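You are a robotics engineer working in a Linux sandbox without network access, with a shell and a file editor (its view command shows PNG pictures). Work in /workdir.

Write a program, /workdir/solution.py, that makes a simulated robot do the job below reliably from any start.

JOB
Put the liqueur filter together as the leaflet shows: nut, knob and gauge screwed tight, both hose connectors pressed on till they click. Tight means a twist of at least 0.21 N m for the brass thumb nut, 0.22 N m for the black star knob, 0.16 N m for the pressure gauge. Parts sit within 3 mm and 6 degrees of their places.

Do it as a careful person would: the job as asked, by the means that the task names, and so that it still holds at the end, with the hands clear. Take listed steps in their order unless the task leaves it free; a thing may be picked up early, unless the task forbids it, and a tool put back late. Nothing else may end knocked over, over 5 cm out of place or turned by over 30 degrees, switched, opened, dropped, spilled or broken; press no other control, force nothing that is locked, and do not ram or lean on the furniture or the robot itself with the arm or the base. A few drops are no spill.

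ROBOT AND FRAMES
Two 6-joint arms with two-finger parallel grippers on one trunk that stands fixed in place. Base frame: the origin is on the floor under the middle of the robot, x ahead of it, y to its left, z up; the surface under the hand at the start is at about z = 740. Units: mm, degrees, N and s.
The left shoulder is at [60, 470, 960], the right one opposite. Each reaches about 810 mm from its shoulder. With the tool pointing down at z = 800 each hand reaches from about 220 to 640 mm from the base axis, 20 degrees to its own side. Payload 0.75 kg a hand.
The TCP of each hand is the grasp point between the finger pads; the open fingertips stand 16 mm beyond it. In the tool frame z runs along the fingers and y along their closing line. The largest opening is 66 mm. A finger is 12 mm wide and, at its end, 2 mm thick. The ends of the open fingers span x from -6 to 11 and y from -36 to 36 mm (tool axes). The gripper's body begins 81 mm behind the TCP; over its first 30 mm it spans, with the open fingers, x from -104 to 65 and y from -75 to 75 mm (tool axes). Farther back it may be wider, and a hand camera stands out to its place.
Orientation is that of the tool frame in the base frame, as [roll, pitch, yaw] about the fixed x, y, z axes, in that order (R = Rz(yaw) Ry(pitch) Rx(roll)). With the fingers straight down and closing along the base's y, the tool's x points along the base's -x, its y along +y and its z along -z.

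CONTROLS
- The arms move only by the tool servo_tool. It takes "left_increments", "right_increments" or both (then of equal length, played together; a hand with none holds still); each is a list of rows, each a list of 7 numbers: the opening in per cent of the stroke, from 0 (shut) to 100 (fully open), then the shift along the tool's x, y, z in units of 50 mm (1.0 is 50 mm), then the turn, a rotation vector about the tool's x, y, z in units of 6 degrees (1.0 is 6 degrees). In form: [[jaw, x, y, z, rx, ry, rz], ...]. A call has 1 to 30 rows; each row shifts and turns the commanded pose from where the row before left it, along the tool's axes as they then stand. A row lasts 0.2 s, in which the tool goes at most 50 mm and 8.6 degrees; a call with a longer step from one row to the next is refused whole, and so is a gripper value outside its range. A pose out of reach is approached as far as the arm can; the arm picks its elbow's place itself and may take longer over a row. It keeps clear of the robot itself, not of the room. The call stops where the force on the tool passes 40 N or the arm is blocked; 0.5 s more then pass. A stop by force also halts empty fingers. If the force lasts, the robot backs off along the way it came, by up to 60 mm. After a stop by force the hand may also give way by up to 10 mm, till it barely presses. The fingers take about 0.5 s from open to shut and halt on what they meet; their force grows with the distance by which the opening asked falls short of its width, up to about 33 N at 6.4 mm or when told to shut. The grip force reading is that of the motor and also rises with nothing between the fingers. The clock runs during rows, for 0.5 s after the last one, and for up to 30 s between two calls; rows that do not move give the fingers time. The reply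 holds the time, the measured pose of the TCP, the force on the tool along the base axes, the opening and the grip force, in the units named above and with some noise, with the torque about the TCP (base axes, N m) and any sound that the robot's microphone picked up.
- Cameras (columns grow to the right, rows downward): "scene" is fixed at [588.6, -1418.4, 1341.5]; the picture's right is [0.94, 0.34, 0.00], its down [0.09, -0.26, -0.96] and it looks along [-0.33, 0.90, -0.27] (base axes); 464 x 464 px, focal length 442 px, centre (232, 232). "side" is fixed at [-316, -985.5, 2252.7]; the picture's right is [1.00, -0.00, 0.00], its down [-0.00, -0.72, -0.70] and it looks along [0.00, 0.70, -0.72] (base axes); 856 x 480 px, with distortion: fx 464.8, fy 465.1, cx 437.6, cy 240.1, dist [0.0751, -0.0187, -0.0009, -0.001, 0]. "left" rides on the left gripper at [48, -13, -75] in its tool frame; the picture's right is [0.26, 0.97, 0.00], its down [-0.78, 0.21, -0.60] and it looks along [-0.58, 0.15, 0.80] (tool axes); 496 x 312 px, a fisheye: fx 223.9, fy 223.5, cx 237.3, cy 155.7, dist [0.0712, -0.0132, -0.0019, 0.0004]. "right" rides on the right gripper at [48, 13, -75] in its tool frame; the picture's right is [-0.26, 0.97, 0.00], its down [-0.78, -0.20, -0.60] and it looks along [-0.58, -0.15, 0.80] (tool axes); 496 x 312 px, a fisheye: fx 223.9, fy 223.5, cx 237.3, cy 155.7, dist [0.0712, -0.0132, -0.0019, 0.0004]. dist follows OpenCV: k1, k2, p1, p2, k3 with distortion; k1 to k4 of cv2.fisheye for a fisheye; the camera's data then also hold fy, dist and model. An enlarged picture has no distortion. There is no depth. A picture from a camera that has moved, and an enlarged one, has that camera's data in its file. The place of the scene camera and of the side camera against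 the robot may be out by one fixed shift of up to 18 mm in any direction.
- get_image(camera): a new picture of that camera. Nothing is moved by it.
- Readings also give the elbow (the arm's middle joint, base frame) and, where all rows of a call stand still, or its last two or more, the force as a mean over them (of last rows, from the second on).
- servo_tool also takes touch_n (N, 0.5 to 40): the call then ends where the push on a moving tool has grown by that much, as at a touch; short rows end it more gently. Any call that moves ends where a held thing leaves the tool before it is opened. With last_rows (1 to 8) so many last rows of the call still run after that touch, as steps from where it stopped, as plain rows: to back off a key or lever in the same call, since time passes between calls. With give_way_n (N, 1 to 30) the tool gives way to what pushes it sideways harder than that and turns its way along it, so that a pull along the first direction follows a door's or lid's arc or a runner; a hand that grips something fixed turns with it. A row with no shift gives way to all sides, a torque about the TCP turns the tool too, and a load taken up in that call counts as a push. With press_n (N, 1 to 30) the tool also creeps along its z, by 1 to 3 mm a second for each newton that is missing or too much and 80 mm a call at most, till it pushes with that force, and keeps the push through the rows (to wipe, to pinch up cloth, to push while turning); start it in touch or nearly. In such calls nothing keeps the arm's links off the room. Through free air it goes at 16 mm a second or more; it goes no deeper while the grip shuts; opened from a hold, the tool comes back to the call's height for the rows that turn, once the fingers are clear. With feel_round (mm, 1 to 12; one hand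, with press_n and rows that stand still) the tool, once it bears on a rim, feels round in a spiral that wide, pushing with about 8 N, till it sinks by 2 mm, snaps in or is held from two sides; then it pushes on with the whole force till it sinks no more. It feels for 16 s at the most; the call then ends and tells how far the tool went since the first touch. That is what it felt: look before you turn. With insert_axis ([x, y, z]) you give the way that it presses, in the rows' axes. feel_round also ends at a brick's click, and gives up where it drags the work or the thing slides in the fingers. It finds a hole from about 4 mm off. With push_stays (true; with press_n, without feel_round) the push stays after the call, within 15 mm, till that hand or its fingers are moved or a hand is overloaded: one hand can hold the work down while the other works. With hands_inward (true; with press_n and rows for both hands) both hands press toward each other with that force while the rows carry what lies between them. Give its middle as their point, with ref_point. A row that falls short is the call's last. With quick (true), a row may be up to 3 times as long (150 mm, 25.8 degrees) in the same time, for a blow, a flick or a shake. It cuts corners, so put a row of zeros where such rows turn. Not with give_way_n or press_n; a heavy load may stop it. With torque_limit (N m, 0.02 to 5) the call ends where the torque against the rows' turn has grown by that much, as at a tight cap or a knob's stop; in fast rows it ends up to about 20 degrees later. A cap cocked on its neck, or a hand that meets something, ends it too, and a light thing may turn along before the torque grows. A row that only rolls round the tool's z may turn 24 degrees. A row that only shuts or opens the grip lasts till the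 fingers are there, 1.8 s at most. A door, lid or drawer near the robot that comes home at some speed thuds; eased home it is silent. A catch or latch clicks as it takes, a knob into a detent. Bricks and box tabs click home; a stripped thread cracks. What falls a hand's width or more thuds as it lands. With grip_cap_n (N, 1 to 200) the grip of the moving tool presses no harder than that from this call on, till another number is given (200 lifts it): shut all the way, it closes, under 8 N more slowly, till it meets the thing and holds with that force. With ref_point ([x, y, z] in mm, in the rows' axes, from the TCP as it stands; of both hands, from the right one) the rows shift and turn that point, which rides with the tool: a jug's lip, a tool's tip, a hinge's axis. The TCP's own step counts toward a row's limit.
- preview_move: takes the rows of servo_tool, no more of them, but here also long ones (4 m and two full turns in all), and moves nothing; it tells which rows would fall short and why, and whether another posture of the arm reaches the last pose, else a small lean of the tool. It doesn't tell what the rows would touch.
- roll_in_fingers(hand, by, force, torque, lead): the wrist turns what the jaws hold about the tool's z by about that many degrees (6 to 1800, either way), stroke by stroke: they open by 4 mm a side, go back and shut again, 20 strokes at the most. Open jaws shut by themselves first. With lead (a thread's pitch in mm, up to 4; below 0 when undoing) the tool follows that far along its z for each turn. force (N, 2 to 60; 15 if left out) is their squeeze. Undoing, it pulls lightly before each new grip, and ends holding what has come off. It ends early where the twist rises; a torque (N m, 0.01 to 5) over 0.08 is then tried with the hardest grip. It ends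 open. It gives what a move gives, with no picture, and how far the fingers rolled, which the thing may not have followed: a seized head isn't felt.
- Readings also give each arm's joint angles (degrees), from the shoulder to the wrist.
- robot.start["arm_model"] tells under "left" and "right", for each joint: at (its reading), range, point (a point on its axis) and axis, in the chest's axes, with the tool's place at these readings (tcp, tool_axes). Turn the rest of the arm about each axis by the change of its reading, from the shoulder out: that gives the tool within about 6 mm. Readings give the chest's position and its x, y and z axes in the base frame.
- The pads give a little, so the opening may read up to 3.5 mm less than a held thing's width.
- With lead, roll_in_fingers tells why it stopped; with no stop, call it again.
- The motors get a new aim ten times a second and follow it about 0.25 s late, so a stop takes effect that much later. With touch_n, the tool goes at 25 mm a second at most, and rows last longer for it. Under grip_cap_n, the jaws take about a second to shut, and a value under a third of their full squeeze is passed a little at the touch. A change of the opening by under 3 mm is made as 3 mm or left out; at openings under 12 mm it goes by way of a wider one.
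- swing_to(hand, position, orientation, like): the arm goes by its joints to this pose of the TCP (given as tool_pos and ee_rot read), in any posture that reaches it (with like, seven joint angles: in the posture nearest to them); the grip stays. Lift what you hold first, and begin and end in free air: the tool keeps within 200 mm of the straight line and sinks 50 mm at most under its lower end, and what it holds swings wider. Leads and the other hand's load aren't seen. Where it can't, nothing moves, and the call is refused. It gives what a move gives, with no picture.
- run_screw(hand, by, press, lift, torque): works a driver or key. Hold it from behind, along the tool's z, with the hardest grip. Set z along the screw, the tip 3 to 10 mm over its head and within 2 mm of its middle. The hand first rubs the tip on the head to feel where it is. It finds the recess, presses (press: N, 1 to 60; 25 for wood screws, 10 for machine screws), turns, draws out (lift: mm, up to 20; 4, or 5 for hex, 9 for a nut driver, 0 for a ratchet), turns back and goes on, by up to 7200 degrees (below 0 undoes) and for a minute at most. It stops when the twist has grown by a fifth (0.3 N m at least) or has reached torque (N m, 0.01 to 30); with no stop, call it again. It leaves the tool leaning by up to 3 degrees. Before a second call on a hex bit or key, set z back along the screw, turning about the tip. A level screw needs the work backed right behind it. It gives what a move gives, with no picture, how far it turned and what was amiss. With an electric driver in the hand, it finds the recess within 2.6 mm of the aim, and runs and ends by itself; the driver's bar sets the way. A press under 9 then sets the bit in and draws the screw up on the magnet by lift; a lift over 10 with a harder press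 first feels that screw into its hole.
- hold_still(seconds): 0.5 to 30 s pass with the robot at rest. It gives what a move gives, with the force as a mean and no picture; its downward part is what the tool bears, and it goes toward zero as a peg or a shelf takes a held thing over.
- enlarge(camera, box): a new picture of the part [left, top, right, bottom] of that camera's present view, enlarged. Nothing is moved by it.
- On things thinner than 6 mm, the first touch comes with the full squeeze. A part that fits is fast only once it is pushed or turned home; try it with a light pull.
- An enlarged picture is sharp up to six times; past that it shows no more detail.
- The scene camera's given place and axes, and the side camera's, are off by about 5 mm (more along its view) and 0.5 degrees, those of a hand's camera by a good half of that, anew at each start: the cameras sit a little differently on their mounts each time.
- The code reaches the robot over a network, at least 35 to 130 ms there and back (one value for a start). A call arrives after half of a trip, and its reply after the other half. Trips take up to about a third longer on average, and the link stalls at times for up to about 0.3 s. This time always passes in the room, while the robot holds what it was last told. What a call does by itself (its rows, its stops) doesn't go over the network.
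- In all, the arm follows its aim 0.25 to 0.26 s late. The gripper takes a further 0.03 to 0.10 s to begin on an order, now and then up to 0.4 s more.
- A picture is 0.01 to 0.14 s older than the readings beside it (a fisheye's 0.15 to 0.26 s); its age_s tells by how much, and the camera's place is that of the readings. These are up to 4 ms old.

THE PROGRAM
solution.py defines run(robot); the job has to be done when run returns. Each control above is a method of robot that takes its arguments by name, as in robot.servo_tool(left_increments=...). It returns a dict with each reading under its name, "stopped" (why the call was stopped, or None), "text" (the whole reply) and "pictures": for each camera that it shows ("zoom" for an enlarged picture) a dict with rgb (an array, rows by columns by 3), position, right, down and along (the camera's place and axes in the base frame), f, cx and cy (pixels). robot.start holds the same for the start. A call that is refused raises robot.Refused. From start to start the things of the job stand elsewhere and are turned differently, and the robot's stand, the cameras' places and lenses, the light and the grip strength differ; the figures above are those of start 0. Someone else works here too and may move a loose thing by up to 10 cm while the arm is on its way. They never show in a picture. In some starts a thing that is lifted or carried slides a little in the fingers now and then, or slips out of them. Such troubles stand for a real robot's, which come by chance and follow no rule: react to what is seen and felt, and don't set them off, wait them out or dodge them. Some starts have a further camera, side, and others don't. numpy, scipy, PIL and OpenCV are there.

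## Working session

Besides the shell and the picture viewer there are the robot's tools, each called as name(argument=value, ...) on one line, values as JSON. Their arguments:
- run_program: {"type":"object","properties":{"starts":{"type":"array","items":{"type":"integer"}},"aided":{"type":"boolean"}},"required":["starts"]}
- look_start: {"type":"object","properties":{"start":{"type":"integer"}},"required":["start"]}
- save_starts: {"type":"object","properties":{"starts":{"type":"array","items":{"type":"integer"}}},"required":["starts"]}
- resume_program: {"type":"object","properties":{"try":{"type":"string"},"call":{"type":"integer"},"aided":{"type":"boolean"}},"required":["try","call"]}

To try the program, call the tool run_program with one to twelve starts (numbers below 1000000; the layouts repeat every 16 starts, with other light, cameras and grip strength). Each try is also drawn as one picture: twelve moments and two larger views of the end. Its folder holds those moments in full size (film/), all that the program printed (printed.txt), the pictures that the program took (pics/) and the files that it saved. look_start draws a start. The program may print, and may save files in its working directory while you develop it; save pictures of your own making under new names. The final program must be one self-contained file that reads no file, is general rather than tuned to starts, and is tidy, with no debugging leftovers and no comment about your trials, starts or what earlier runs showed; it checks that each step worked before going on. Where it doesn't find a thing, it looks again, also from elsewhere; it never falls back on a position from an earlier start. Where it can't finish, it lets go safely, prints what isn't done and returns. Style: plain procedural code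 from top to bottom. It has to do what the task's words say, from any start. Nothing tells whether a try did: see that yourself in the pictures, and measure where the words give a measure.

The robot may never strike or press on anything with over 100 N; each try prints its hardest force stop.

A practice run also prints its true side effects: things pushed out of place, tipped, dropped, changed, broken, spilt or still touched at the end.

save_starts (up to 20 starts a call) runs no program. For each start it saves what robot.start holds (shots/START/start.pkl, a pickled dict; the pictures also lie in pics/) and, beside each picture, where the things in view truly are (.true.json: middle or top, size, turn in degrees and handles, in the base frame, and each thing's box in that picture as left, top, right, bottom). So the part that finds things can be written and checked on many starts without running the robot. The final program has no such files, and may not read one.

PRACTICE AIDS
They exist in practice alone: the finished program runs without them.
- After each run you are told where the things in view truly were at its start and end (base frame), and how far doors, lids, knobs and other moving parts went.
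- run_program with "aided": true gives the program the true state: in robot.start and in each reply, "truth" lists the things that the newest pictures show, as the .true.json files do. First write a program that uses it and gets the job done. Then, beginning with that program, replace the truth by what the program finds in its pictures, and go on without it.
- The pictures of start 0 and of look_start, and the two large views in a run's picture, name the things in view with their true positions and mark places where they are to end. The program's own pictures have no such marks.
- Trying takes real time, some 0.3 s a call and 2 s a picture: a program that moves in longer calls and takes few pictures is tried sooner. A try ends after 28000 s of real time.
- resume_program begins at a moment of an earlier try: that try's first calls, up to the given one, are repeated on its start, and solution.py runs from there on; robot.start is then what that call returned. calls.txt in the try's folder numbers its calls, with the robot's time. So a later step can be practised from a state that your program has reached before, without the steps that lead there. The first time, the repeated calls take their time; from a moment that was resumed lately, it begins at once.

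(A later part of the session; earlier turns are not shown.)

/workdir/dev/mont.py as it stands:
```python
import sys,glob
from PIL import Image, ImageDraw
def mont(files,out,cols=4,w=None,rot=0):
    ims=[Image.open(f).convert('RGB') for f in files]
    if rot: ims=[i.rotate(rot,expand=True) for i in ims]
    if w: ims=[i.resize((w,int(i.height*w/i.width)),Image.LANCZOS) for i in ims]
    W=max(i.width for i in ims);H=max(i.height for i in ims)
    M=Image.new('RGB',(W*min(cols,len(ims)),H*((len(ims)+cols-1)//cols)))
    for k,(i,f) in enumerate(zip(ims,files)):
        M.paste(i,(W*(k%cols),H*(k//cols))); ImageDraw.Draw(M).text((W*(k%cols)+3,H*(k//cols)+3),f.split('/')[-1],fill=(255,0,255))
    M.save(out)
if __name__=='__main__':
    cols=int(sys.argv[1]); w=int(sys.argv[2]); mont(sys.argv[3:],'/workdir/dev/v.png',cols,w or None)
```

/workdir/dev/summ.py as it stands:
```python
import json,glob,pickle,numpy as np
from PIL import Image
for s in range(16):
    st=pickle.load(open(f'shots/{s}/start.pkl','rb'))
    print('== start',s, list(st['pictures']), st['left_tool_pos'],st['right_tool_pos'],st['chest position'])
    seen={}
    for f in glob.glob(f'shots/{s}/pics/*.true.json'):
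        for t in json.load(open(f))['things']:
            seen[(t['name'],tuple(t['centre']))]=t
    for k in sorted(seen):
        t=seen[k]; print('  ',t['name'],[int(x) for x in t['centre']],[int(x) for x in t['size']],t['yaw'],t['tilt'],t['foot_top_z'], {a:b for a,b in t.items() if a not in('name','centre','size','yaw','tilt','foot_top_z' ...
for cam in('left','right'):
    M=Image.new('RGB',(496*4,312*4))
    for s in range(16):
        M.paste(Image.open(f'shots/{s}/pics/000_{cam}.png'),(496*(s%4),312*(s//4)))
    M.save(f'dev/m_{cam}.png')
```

View /workdir/dev/v.png

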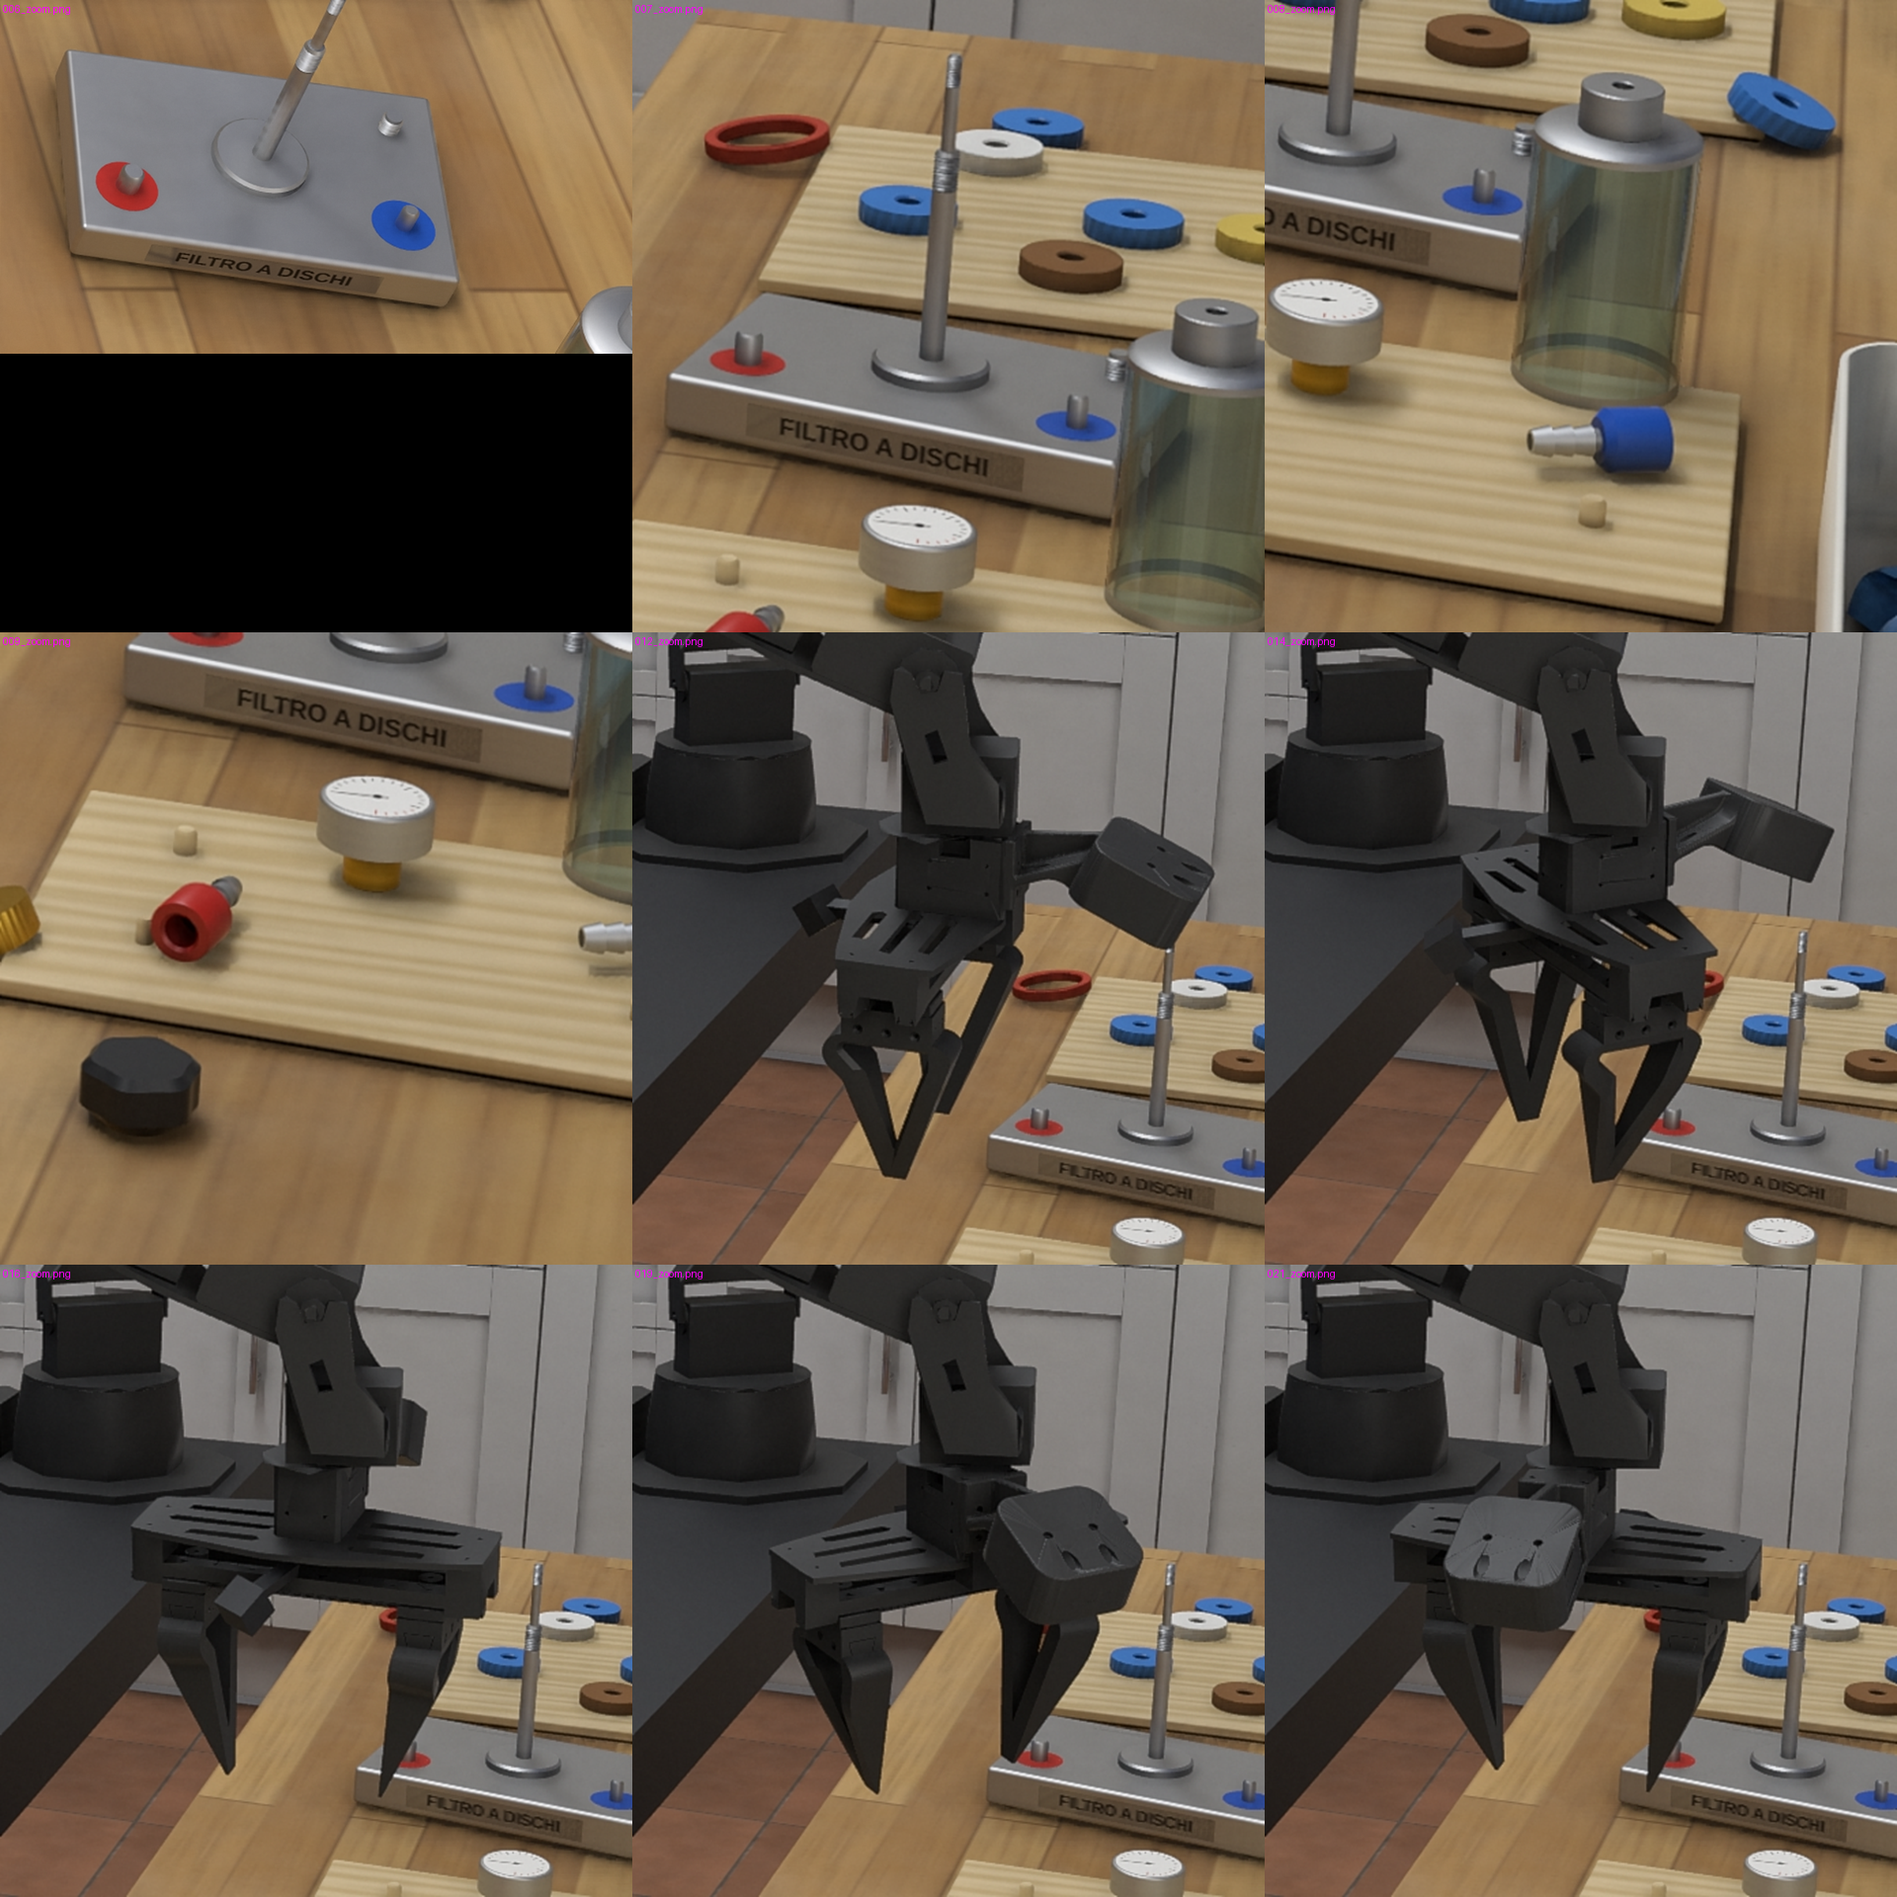

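```bash
cd /workdir
cat > dev/ex.py <<'E'
import numpy as np, pickle, os
from scipy.spatial.transform import Rotation as Ro
D=Ro.from_euler('xyz',[180,0,180],degrees=True)
def pose(r,h): return np.array(r[h+'_tool_pos']), Ro.from_euler('xyz',r[h+'_ee_rot'],degrees=True)
class X:
    def __init__(s,robot):
        s.robot=robot; s.r=robot.start; s.log=[]; s.jaw={'left':100,'right':100}
        s.cmd={h:pose(s.r,h) for h in s.jaw}
        s.log.append(('start',dict(s.r),None,None))
    def go(s,h,p,R,jaw=None,v=30,rest=2,**kw):
        if jaw is not None: s.jaw[h]=jaw
        jaw=s.jaw[h]; p=np.array(p,float)
        p0,R0=s.cmd[h]; rv=(R0.inv()*R).as_rotvec(degrees=True)
        n=int(max(np.linalg.norm(p-p0)/v,np.linalg.norm(rv)/8,1))+1
        rows=[]
        for i in range(n):
            Ri=R0*Ro.from_rotvec(rv*i/n,degrees=True)
            rows.append([jaw,*(Ri.inv().apply((p-p0)/n)/50),*(rv/n/6)])
        rows+= [[jaw,0,0,0,0,0,0]]*rest
        for k in range(0,len(rows),30):
            s.r=r=s.robot.servo_tool(**{h+'_increments':[[float(x) for x in w] for w in rows[k:k+30]]},**kw)
            if r['stopped']: break
        s.cmd[h]=(p,R) if not r['stopped'] else pose(r,h)
        print(h,p.round(1),R.as_euler('xyz',degrees=True).round(1),'->',r[h+'_tool_pos'],r[h+'_ee_rot'],r[h+'_joint angles'],r.get(h+'_mean force'),r[h+'_width'],r['stopped'])
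        return r
    def pic(s,h,box=None,tag=''):
        q=s.robot.get_image(camera=h) if box is None else s.robot.enlarge(camera=h,box=box)
        P=list(q['pictures'].values())[0]
        s.log.append((h,{k:v for k,v in s.r.items() if k!='pictures'},P,dict(tag=tag,truth=q.get('truth'))))
        return P
    def save(s): pickle.dump(s.log,open('log.pkl','wb'))
E
cat > solution.py <<'E'
import sys; sys.path.insert(0,'/workdir/dev')
from ex import *
def run(robot):
    x=X(robot); rng=np.random.default_rng(1)
    B=[t for t in robot.start['truth'] if t['name']=='filter base'][0]; b=np.array(B['centre'])
    for h,o,sg in (('left','right',1),('right','left',-1)):
        x.go(o,[330,-sg*420,1050],D)
        x.go(h,[330,sg*200,1050],D)
        for i in range(20):
            yaw=[0,30,60,90,60,30,0,-30,-60,-90][i%10]-sg*20
            R=Ro.from_euler('z',yaw,degrees=True)*D*Ro.from_rotvec([rng.uniform(-12,12),rng.uniform(-8,30) ,0],degrees=True)
            p=np.array([b[0],b[1],790])-R.apply([-25+rng.uniform(-15,15),rng.uniform(-15,15),rng.uniform(170,220)])
            p[2]=max(p[2],945)
            x.go(h,p,R,rest=3)
            x.pic(h)
            x.pic(h,[137,0,337,200])
    x.save()
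E
```

```text
(no output)
```

run_program(starts=[0,7,10], aided=true)

```text
start 0: the program ran to its end; ended at 103 s after 124 calls; force stops 0; side effects: none; picture: runs/004_start0/film.png
truly, at the start (base frame, mm): filter base middle [442.0, 110.0, 819.0], turned -10.0 degrees; red seal ring middle [324.0, 448.0, 748.0], turned 87.0 degrees; blue spacer disc middle [445.0, 523.0, 745.0], turned 116.0 degrees; brown filter pad middle [481.0, 295.0, 754.0], turned -132.0 degrees; blue spacer disc middle [609.0, 257.0, 752.0], turned -98.0 degrees; yellow filter pad middle [560.0, 365.0, 754.0], turned -90.0 degrees; blue spacer disc middle [502.0, 365.0, 754.0], turned -94.0 degrees; white filter pad middle [432.0, 449.0, 754.0], turned -176.0 degrees; blue spacer disc middle [404.0, 347.0, 754.0], turned 118.0 degrees; clear filter bell middle [553.0, -46.0, 804.0], turned 84.0 degrees; brass thumb nut middle [345.0, -177.0, 752.0], turned -72.0 degrees; black star knob middle [415.0, -275.0, 750.0], turned -96.0 degrees; pressure gauge middle [462.0, -86.0, 765.0], turned -40.0 degrees; red hose connector middle [415.0, -155.0, 760.0], turned 19.0 degrees; blue hose connector middle [558.0, -124.0, 760.0], turned -167.0 degrees; fittings board middle [478.0, -125.0, 749.0], turned -90.0 degrees
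truly, at the end (base frame, mm): filter base middle [442.0, 110.0, 819.0], turned -10.0 degrees; red seal ring middle [324.0, 448.0, 748.0], turned 87.0 degrees; blue spacer disc middle [445.0, 523.0, 745.0], turned 116.0 degrees; brown filter pad middle [481.0, 295.0, 754.0], turned -132.0 degrees; blue spacer disc middle [609.0, 257.0, 752.0], turned -98.0 degrees; yellow filter pad middle [560.0, 365.0, 754.0], turned -90.0 degrees; blue spacer disc middle [502.0, 365.0, 754.0], turned -94.0 degrees; white filter pad middle [432.0, 449.0, 754.0], turned -176.0 degrees; blue spacer disc middle [404.0, 347.0, 754.0], turned 118.0 degrees; clear filter bell middle [553.0, -46.0, 804.0], turned 84.0 degrees; brass thumb nut middle [345.0, -177.0, 752.0], turned -72.0 degrees; black star knob middle [415.0, -275.0, 750.0], turned -96.0 degrees; pressure gauge middle [462.0, -86.0, 765.0], turned -40.0 degrees; red hose connector middle [415.0, -155.0, 760.0], turned 19.0 degrees; blue hose connector middle [558.0, -124.0, 760.0], turned -167.0 degrees; fittings board middle [478.0, -125.0, 749.0], turned -90.0 degrees
ight [415.1  72.2 973.1] [ 176.8    3.8 -130.1] -> [408.7, -165.3, 972.4] [160.7, 16.5, -115.3] [30.6, 19.5, 0.0, 84.0, 25.9, 75.8, -43.3] [3.14, 2.21, 0.24] 66.0 None
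right [487.7 100.5 994.7] [ 175.4  -13.9 -159.4] -> [468.9, -129.9, 1004.1] [155.4, -5.2, -135.5] [31.4, 53.4, 0.0, 18.3, 25.7, 116.8, -2.0] None 66.0 None
right [481.5 118.7 981.3] [-173.6  -14.7  169.2] -> [454.2, -113.9, 988.8] [164.5, -18.1, -163.8] [34.6, 55.5, 0.0, 16.8, 23.2, 118.0, 30.0] [1.8, 0.88, 0.54] 66.0 None
right [428.7  89.9 987. ] [169.7 -10.5 140.9] -> [412.2, -155.7, 985.7] [152.3, -23.6, 167.4] [27.4, 20.5, 0.0, 83.5, 36.9, 77.2, 37.0] [3.55, 1.93, 0.13] 66.0 None
right [458.8 123.6 966.9] [-173.2   -3.2  109.8] -> [428.4, -113.0, 985.3] [179.4, -23.5, 132.0] [35.2, 33.3, 0.0, 58.6, 23.5, 90.4, 83.0] [-3.75, -2.74, -1.02] 66.0 None
right [425.6 129.8 967.4] [-168.8   -7.2 -160.7] -> [397.4, -118.3, 978.9] [171.2, -0.8, -139.5] [42.6, 26.9, 0.0, 67.7, 8.8, 85.9, 1.4] [4.01, 3.36, 0.67] 66.0 None
right [399.8 104.4 999.8] [-174.4    0.9 -130. ] -> [383.4, -158.2, 1003.3] [171.2, 16.2, -111.8] [37.0, 11.6, 0.0, 87.9, 16.7, 72.0, -36.6] [2.54, 2.21, 0.61] 66.0 None
right [469.8 182.8 971.3] [177.1 -29.  -99.3] -> [411.4, -73.1, 1011.5] [174.8, -3.6, -83.4] [48.2, 53.5, 0.0, 13.0, 0.9, 119.7, -47.9] None 66.0 None
right [ 444.9  127.2 1009.2] [175.4  -7.  -69.7] -> [405.2, -144.3, 1011.9] [-175.2, 16.1, -53.7] [36.7, 19.2, 0.0, 74.8, 16.2, 81.3, -90.8] [2.91, 2.46, 0.75] 66.0 None
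right [418.  112.2 978.7] [-173.8   -5.7 -100.3] -> [382.2, -154.0, 978.9] [-177.7, 19.2, -85.7] [38.1, 10.9, 0.0, 93.7, 16.2, 63.4, -61.6] [3.26, 2.15, 0.18] 66.0 None
right [421.4  63.9 969.5] [-179.9    7.4 -130. ] -> [393.6, -188.9, 950.9] [163.2, 26.8, -119.2] [27.4, 10.3, 0.0, 104.0, 34.5, 57.7, -54.2] [2.73, 1.53, -0.38] 66.0 None
right [433.4 113.1 964.3] [-174.    -8.8 -160.5] -> [392.5, -147.0, 971.8] [162.5, 1.1, -143.6] [36.7, 20.6, 0.0, 80.5, 17.9, 78.3, -3.4] [-2.41, -2.29, -0.75] 66.0 None
right [508.1  71.1 978.1] [174.8 -29.9 171.4] -> [478.1, -165.6, 969.1] [145.3, -28.8, -158.2] [23.1, 56.3, 0.0, 26.8, 40.9, 117.7, 23.4] [-2.27, -1.4, -0.05] 66.0 None
right [465.9 108.7 962.3] [-172.5  -15.9  138.9] -> [427.6, -138.6, 959.6] [165.1, -30.9, 163.2] [29.6, 34.4, 0.0, 65.0, 32.4, 91.1, 48.0] [4.71, 2.38, -0.32] 66.0 None
right [446.6 118.2 973. ] [178.7  -6.1 110.1] -> [408.8, -138.7, 975.2] [168.3, -29.4, 128.3] [31.5, 18.7, 0.0, 86.7, 32.7, 68.6, 75.6] [3.49, 1.89, -0.05] 66.0 None

start 7: the program ran to its end; ended at 101 s after 124 calls; force stops 0; side effects: none; picture: runs/004_start7/film.png
truly, at the start (base frame, mm): filter base middle [374.0, 16.0, 819.0], turned 63.0 degrees; red seal ring middle [368.0, 318.0, 753.0], turned 92.0 degrees; blue spacer disc middle [450.0, 445.0, 745.0], turned 85.0 degrees; brown filter pad middle [492.0, 241.0, 754.0], turned -63.0 degrees; blue spacer disc middle [575.0, 137.0, 752.0], turned -38.0 degrees; yellow filter pad middle [562.0, 291.0, 754.0], turned -75.0 degrees; blue spacer disc middle [343.0, 415.0, 745.0], turned -116.0 degrees; white filter pad middle [566.0, 374.0, 754.0], turned -107.0 degrees; blue spacer disc middle [401.0, 226.0, 754.0], turned -73.0 degrees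; clear filter bell middle [575.0, -187.0, 804.0], turned -84.0 degrees; brass thumb nut middle [348.0, -299.0, 753.0], turned 105.0 degrees; black star knob middle [451.0, -354.0, 750.0], turned 154.0 degrees; pressure gauge middle [490.0, -259.0, 765.0], turned 110.0 degrees; red hose connector middle [386.0, -159.0, 760.0], turned -66.0 degrees; blue hose connector middle [432.0, -134.0, 753.0], turned -178.0 degrees; disc board middle [478.0, 265.0, 744.0], turned -90.0 degrees
truly, at the end (base frame, mm): filter base middle [374.0, 16.0, 819.0], turned 63.0 degrees; red seal ring middle [368.0, 318.0, 753.0], turned 92.0 degrees; blue spacer disc middle [450.0, 445.0, 745.0], turned 85.0 degrees; brown filter pad middle [492.0, 241.0, 754.0], turned -63.0 degrees; blue spacer disc middle [575.0, 137.0, 752.0], turned -38.0 degrees; yellow filter pad middle [562.0, 291.0, 754.0], turned -75.0 degrees; blue spacer disc middle [343.0, 415.0, 745.0], turned -116.0 degrees; white filter pad middle [566.0, 374.0, 754.0], turned -107.0 degrees; blue spacer disc middle [401.0, 226.0, 754.0], turned -73.0 degrees; clear filter bell middle [575.0, -187.0, 804.0], turned -84.0 degrees; brass thumb nut middle [348.0, -299.0, 753.0], turned 105.0 degrees; black star knob middle [451.0, -354.0, 750.0], turned 154.0 degrees; pressure gauge middle [490.0, -259.0, 765.0], turned 110.0 degrees; red hose connector middle [386.0, -159.0, 760.0], turned -66.0 degrees; blue hose connector middle [432.0, -134.0, 753.0], turned -178.0 degrees; fittings board middle [478.0, -225.0, 749.0], turned -90.0 degrees
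119.8, -50.7] None 65.9 None
right [347.1 -21.8 973.1] [ 176.8    3.8 -130.1] -> [393.7, -153.7, 959.3] [159.6, 14.9, -112.7] [32.9, 20.8, 0.0, 84.5, 25.8, 76.1, -43.8] [2.86, 2.62, 0.01] 65.9 None
right [419.7   6.5 994.7] [ 175.4  -13.9 -159.4] -> [452.7, -116.0, 986.3] [154.6, -8.5, -133.0] [33.7, 55.6, 0.0, 18.1, 26.0, 118.1, -1.5] None 65.9 None
right [413.5  24.7 981.3] [-173.6  -14.7  169.2] -> [442.2, -101.7, 986.8] [161.8, -16.8, -153.9] [36.2, 57.5, 0.0, 13.5, 24.3, 120.0, 23.0] None 65.9 None
right [360.7  -4.1 987. ] [169.7 -10.5 140.9] -> [407.4, -150.3, 969.5] [150.0, -24.8, 177.2] [27.5, 24.7, 0.0, 81.0, 38.5, 81.2, 28.5] [3.92, 2.11, -0.14] 65.9 None
right [390.8  29.6 966.9] [-173.2   -3.2  109.8] -> [413.9, -106.7, 972.1] [178.1, -25.1, 141.8] [36.3, 34.0, 0.0, 60.2, 24.8, 90.8, 74.1] [-3.36, -2.69, -0.75] 65.9 None
right [357.6  35.8 967.4] [-168.8   -7.2 -160.7] -> [384.6, -116.0, 967.1] [169.1, 0.2, -130.2] [43.0, 26.1, 0.0, 71.5, 10.9, 83.7, -8.2] [4.05, 3.26, 0.24] 65.9 None
right [331.8  10.4 999.8] [-174.4    0.9 -130. ] -> [377.8, -157.8, 989.7] [170.0, 18.3, -102.8] [35.9, 12.6, 0.0, 89.5, 20.6, 71.8, -48.4] [2.92, 2.51, 0.25] 65.9 None
right [401.8  88.8 971.3] [177.1 -29.  -99.3] -> [397.2, -60.2, 998.3] [173.7, -4.5, -70.7] [50.8, 53.9, 0.0, 15.0, -0.7, 118.8, -58.6] None 65.9 None
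right [ 376.9   33.2 1009.2] [175.4  -7.  -69.7] -> [406.2, -127.3, 1002.5] [-176.1, 15.8, -41.3] [38.2, 25.0, 0.0, 67.4, 16.2, 86.8, -100.8] [3.91, 3.19, 0.92] 65.9 None
right [350.   18.2 978.7] [-173.8   -5.7 -100.3] -> [384.7, -142.5, 969.7] [-178.2, 18.4, -72.4] [38.2, 15.8, 0.0, 88.4, 17.8, 68.4, -74.7] [3.03, 2.08, -0.04] 65.9 None
right [353.4 -30.1 969.5] [-179.9    7.4 -130. ] -> [404.1, -173.5, 952.4] [164.2, 26.8, -105.7] [28.0, 16.5, 0.0, 94.3, 33.1, 66.3, -63.0] [0.02, 0.4, 1.14] 65.9 None
right [365.4  19.1 964.3] [-174.    -8.8 -160.5] -> [392.6, -132.8, 961.8] [163.2, 0.6, -130.7] [38.5, 25.7, 0.0, 74.2, 16.7, 83.2, -13.4] [-2.78, -2.87, -0.56] 65.9 None
right [440.1 -22.9 978.1] [174.8 -29.9 171.4] -> [451.0, -131.0, 958.4] [150.4, -20.9, -141.9] [30.9, 61.2, 0.0, 15.7, 32.5, 123.1, 11.5] None 65.9 None
right [397.9  14.7 962.3] [-172.5  -15.9  138.9] -> [397.7, -121.9, 943.5] [162.9, -21.0, -176.9] [35.6, 32.0, 0.0, 69.7, 25.7, 86.9, 32.3] [3.99, 2.95, 0.0] 65.9 None
right [378.6  24.2 973. ] [178.7  -6.1 110.1] -> [377.5, -129.8, 955.0] [160.6, -21.8, 151.2] [35.6, 16.8, 0.0, 92.7, 30.6, 64.4, 56.1] [3.19, 2.07, -0.18] 65.9 None

start 10: the program ran to its end; ended at 98 s after 124 calls; force stops 0; side effects: none; picture: runs/004_start10/film.png
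truly, at the start (base frame, mm): filter base middle [471.0, 82.0, 819.0], turned 179.0 degrees; red seal ring middle [371.0, 317.0, 753.0], turned -115.0 degrees; blue spacer disc middle [538.0, 377.0, 754.0], turned 175.0 degrees; brown filter pad middle [462.0, 227.0, 754.0], turned -151.0 degrees; blue spacer disc middle [600.0, 189.0, 753.0], turned -93.0 degrees; yellow filter pad middle [576.0, 313.0, 754.0], turned -91.0 degrees; blue spacer disc middle [494.0, 314.0, 754.0], turned -91.0 degrees; white filter pad middle [513.0, 468.0, 745.0], turned 54.0 degrees; blue spacer disc middle [376.0, 215.0, 754.0], turned -90.0 degrees; clear filter bell middle [520.0, -123.0, 804.0], turned 1.0 degrees; brass thumb nut middle [443.0, -151.0, 755.0], turned 20.0 degrees; black star knob middle [440.0, -311.0, 750.0], turned -58.0 degrees; pressure gauge middle [600.0, -106.0, 765.0], turned -19.0 degrees; red hose connector middle [461.0, -203.0, 760.0], turned 137.0 degrees; blue hose connector middle [309.0, -186.0, 751.0], turned -3.0 degrees; fittings board middle [478.0, -175.0, 749.0], turned -90.0 degrees
truly, at the end (base frame, mm): filter base middle [471.0, 82.0, 819.0], turned 179.0 degrees; red seal ring middle [371.0, 317.0, 753.0], turned -115.0 degrees; blue spacer disc middle [538.0, 377.0, 754.0], turned 175.0 degrees; brown filter pad middle [462.0, 227.0, 754.0], turned -151.0 degrees; blue spacer disc middle [600.0, 189.0, 753.0], turned -93.0 degrees; yellow filter pad middle [576.0, 313.0, 754.0], turned -91.0 degrees; blue spacer disc middle [494.0, 314.0, 754.0], turned -91.0 degrees; white filter pad middle [513.0, 468.0, 745.0], turned 54.0 degrees; blue spacer disc middle [376.0, 215.0, 754.0], turned -90.0 degrees; clear filter bell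 middle [520.0, -123.0, 804.0], turned 1.0 degrees; brass thumb nut middle [443.0, -151.0, 755.0], turned 20.0 degrees; black star knob middle [440.0, -311.0, 750.0], turned -58.0 degrees; pressure gauge middle [600.0, -106.0, 765.0], turned -19.0 degrees; red hose connector middle [461.0, -203.0, 760.0], turned 137.0 degrees; blue hose connector middle [309.0, -186.0, 751.0], turned -3.0 degrees; fittings board middle [478.0, -175.0, 749.0], turned -90.0 degrees
, 117.9, -49.6] None 66.1 None
right [444.1  44.2 973.1] [ 176.8    3.8 -130.1] -> [419.0, -175.7, 970.6] [161.1, 16.4, -117.3] [29.0, 19.6, 0.0, 84.1, 25.6, 75.2, -42.9] [3.81, 1.86, 0.35] 66.1 None
right [516.7  72.5 994.7] [ 175.4  -13.9 -159.4] -> [477.3, -141.1, 1001.1] [155.9, -6.4, -137.8] [30.1, 54.8, 0.0, 16.0, 25.4, 118.3, -0.5] None 66.1 None
right [510.5  90.7 981.3] [-173.6  -14.7  169.2] -> [466.2, -125.2, 997.7] [163.2, -15.8, -162.3] [32.8, 56.2, 0.0, 13.5, 23.5, 119.1, 27.4] None 66.1 None
right [457.7  61.9 987. ] [169.7 -10.5 140.9] -> [426.2, -170.8, 981.6] [150.9, -22.9, 168.8] [24.8, 21.5, 0.0, 83.0, 37.4, 77.9, 33.0] [3.64, 1.86, 0.13] 66.1 None
right [487.8  95.6 966.9] [-173.2   -3.2  109.8] -> [437.4, -127.3, 981.9] [177.5, -23.1, 134.1] [33.4, 32.2, 0.0, 61.0, 23.2, 88.8, 78.8] [-4.11, -2.6, -0.98] 66.1 None
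right [454.6 101.8 967.4] [-168.8   -7.2 -160.7] -> [408.5, -132.7, 978.7] [171.0, 0.8, -138.3] [40.4, 25.6, 0.0, 69.9, 9.1, 84.0, -2.3] [3.75, 2.99, 0.58] 66.1 None
right [428.8  76.4 999.8] [-174.4    0.9 -130. ] -> [396.8, -173.6, 1000.5] [171.9, 17.9, -110.4] [33.9, 11.2, 0.0, 89.1, 18.0, 70.7, -41.7] [3.19, 2.43, 0.63] 66.1 None
right [498.8 154.8 971.3] [177.1 -29.  -99.3] -> [426.4, -86.4, 1003.9] [174.7, -4.2, -81.3] [46.4, 51.5, 0.0, 18.7, -0.2, 116.6, -52.3] None 66.1 None
right [ 473.9   99.2 1009.2] [175.4  -7.  -69.7] -> [423.4, -156.6, 1012.1] [-173.8, 15.7, -51.5] [34.2, 20.3, 0.0, 73.1, 16.2, 81.8, -95.2] [3.72, 2.76, 0.8] 66.1 None
right [447.   84.2 978.7] [-173.8   -5.7 -100.3] -> [400.7, -166.4, 979.5] [-176.1, 19.6, -82.6] [35.0, 11.7, 0.0, 92.6, 17.2, 63.8, -67.7] [3.15, 1.68, 0.16] 66.1 None
right [450.4  35.9 969.5] [-179.9    7.4 -130. ] -> [413.7, -199.6, 957.3] [164.6, 28.7, -116.5] [24.5, 11.7, 0.0, 101.0, 35.1, 59.8, -59.1] [1.11, 0.32, 0.92] 66.1 None
right [462.4  85.1 964.3] [-174.    -8.8 -160.5] -> [410.3, -155.8, 971.9] [163.0, 2.9, -141.5] [34.7, 21.7, 0.0, 78.7, 17.5, 78.5, -7.6] [-3.05, -2.28, -0.82] 66.1 None
right [537.1  43.1 978.1] [174.8 -29.9 171.4] -> [487.1, -172.9, 969.0] [146.8, -25.0, -155.1] [23.0, 61.0, 0.0, 16.0, 39.2, 122.2, 21.3] None 66.1 None
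right [494.9  80.7 962.3] [-172.5  -15.9  138.9] -> [433.5, -147.6, 960.8] [162.7, -26.2, 168.6] [29.1, 32.8, 0.0, 66.4, 30.1, 89.4, 41.8] [4.61, 2.49, 0.15] 66.1 None
right [475.6  90.2 973. ] [178.7  -6.1 110.1] -> [413.4, -150.0, 972.5] [163.5, -26.7, 134.8] [30.4, 17.2, 0.0, 89.2, 32.2, 66.2, 68.0] [3.57, 1.78, -0.03] 66.1 None
```

```bash
cd /workdir
sed -i 's/^        print(h,p.round/        print(file=open("log.txt","a"),*(h,p.round/; s/r\[.stopped.\])$/r["stopped"]))/' dev/ex.py; grep -n "log.txt" dev/ex.py; head -24 runs/004_start7/printed.txt | cut -c1-170; ls runs/004_start7/pics/*.png | sed -n 5,16p | xargs python3 dev/mont.py 4 0
```

```text
24:        print(file=open("log.txt","a"),*(h,p.round(1),R.as_euler('xyz',degrees=True).round(1),'->',r[h+'_tool_pos'],r[h+'_ee_rot'],r[h+'_joint angles'],r.get(h+'_mean force'),r[h+'_width'],r["stopped"]))
right [ 330. -420. 1050.] [180.   0. 180.] -> [330.9, -419.2, 1048.9] [179.2, -0.3, 180.0] [10.0, -15.6, 0.0, 108.8, 0.9, 87.0, 9.9] [2.57, 0.53, 1.17] 65.9 None
left [ 330.  200. 1050.] [180.   0. 180.] -> [330.7, 197.9, 1047.3] [179.9, -0.2, -180.0] [45.1, 4.9, 0.0, 86.4, 0.1, 89.0, 45.1] [2.05, -2.35, 0.89] 65.9 None
left [422.4 -14.9 970.6] [-179.7  -28.1  159.9] -> [386.6, 77.4, 1004.5] [179.0, -16.4, 168.8] [46.9, 54.8, 0.0, 13.3, 10.7, 125.5, 40.7] None 65.9 None
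left [417.3  16.5 958.1] [ 178.   -23.4 -169.6] -> [376.0, 103.9, 981.5] [-177.6, -12.8, -163.5] [44.1, 28.8, 0.0, 64.6, 12.4, 90.7, 60.6] [3.32, -2.92, 0.48] 65.9 None
left [374.9  31.4 977.2] [-173.8  -12.4 -140.7] -> [332.1, 116.3, 993.5] [-164.7, -5.3, -133.9] [51.0, 7.6, 0.0, 94.8, 3.7, 61.8, 96.5] [2.36, -2.33, 0.24] 65.9 None
left [356.3 -17.1 971.6] [ 178.9    2.9 -110. ] -> [319.7, 67.4, 991.4] [-169.2, 4.4, -101.0] [61.8, 21.8, 0.0, 73.7, -11.2, 81.0, 141.7] [-1.06, 3.37, -0.76] 65.9 None
left [ 356.8   12.7 1009.3] [-174.    -2.7 -140.1] -> [307.0, 93.1, 1021.9] [-165.0, 4.7, -131.6] [60.8, 9.3, 0.0, 86.9, -9.6, 71.2, 110.6] [1.52, -2.95, 0.42] 65.9 None
left [ 384.8   49.2 1008.2] [-174.5  -12.5 -170.6] -> [327.9, 136.3, 1024.4] [-170.1, -1.7, -162.7] [48.7, 7.9, 0.0, 87.5, 5.8, 76.4, 65.1] [-0.72, 0.53, -1.38] 65.9 None
left [339.8  21.  989. ] [-179.6    3.6  160. ] -> [295.6, 101.1, 1007.0] [179.6, 15.9, 169.0] [63.2, 9.2, 0.0, 90.0, -13.4, 71.7, 55.4] [-0.11, 0.16, 0.84] 65.9 None
left [369.8  69.2 956.4] [-169.9    6.5  130.6] -> [323.8, 150.4, 973.1] [-177.4, 15.9, 137.6] [50.3, 2.7, 0.0, 105.2, 0.5, 56.1, 7.3] [2.17, -2.56, 0.09] 65.9 None
left [405.  -46.8 991.5] [-176.4  -24.4   99.2] -> [362.9, 59.9, 1017.3] [172.5, -13.5, 116.1] [57.1, 52.1, 0.0, 15.8, -11.0, 124.1, -13.0] None 65.9 None
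left [ 376.3  -11.1 1000.2] [-179.8  -11.4   70. ] -> [326.5, 88.8, 1006.0] [166.1, -7.6, 85.9] [61.8, 20.1, 0.0, 74.4, -15.9, 84.6, -31.9] [1.91, -3.75, 0.62] 65.9 None
left [408.8   8.5 969.5] [-175.4  -21.9  159.1] -> [356.7, 109.2, 979.4] [-171.9, -8.0, 170.3] [45.8, 23.3, 0.0, 73.8, 11.3, 84.7, 35.4] [2.49, -2.7, 0.37] 65.9 None
left [447.3 -16.2 967.2] [ 169.3  -24.4 -167.7] -> [397.0, 96.0, 994.5] [-179.4, -14.1, -159.1] [42.9, 35.1, 0.0, 51.7, 13.1, 98.8, 65.2] [-3.32, 3.31, -1.02] 65.9 None
left [353.5 -35.6 995.5] [ 174.5    7.7 -140.4] -> [307.5, 58.0, 998.9] [-171.2, 11.7, -125.2] [65.0, 22.9, 0.0, 71.1, -14.5, 84.2, 120.0] [1.32, -2.64, 0.38] 65.9 None
left [ 394.4  -12.9 1006.5] [ 174.8   -0.2 -110. ] -> [337.8, 89.2, 1016.4] [-171.1, -3.6, -98.4] [55.6, 16.3, 0.0, 77.0, -4.2, 77.9, 138.1] [2.58, -3.39, 0.67] 65.9 None
left [408.6  10.1 986.8] [ 171.5  -10.3 -139.2] -> [351.1, 112.4, 1001.4] [-173.8, -6.5, -128.7] [48.5, 15.5, 0.0, 81.0, 5.5, 76.2, 99.2] [1.47, -2.1, 0.78] 65.9 None
left [434.4 -25.9 991.9] [ 168.2  -17.5 -168.2] -> [379.2, 84.7, 1016.9] [179.3, -7.1, -157.8] [47.8, 32.8, 0.0, 50.4, 6.5, 99.8, 70.9] [-3.31, 3.09, -1.45] 65.9 None
left [ 370.5   41.6 1000.8] [-176.2   -1.3  160. ] -> [309.1, 139.2, 997.8] [-172.5, 12.6, 173.9] [55.2, 2.6, 0.0, 100.0, -4.9, 63.5, 49.8] [1.7, -2.33, 0.64] 65.9 None
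left [377.1 -35.2 972.1] [168.9 -23.2 132.3] -> [336.2, 63.8, 988.2] [165.6, -8.5, 146.7] [59.5, 40.2, 0.0, 44.3, -9.7, 109.2, 23.0] [-2.45, 4.44, -1.48] 65.9 None
left [397.4  52.6 970.7] [-175.4    1.2  100. ] -> [336.0, 151.1, 972.9] [173.8, 11.5, 111.6] [50.2, 5.9, 0.0, 100.5, -2.7, 60.9, -16.6] [1.75, -2.75, 0.19] 65.9 None
left [383.1  50.2 994.3] [178.1   4.   69.9] -> [320.6, 150.0, 994.1] [163.9, 7.7, 81.8] [53.9, 1.0, 0.0, 103.4, -7.3, 59.2, -40.4] [1.97, -2.02, 0.37] 65.9 None
left [ 330.  420. 1050.] [180.   0. 180.] -> [179.1, 498.0, 984.4] [-170.3, 12.3, -166.4] [-35.9, -55.3, 0.0, 145.9, 13.8, 82.1, -24.4] [0.63, -0.12, 0.9] 65.9 None
right [ 330. -200. 1050.] [180.   0. 180.] -> [328.4, -202.4, 1049.8] [179.7, -0.1, -179.9] [44.7, 3.7, 0.0, 87.4, 0.3, 88.8, 44.6] [-1.78, -2.11, -1.16] 65.9 None
```

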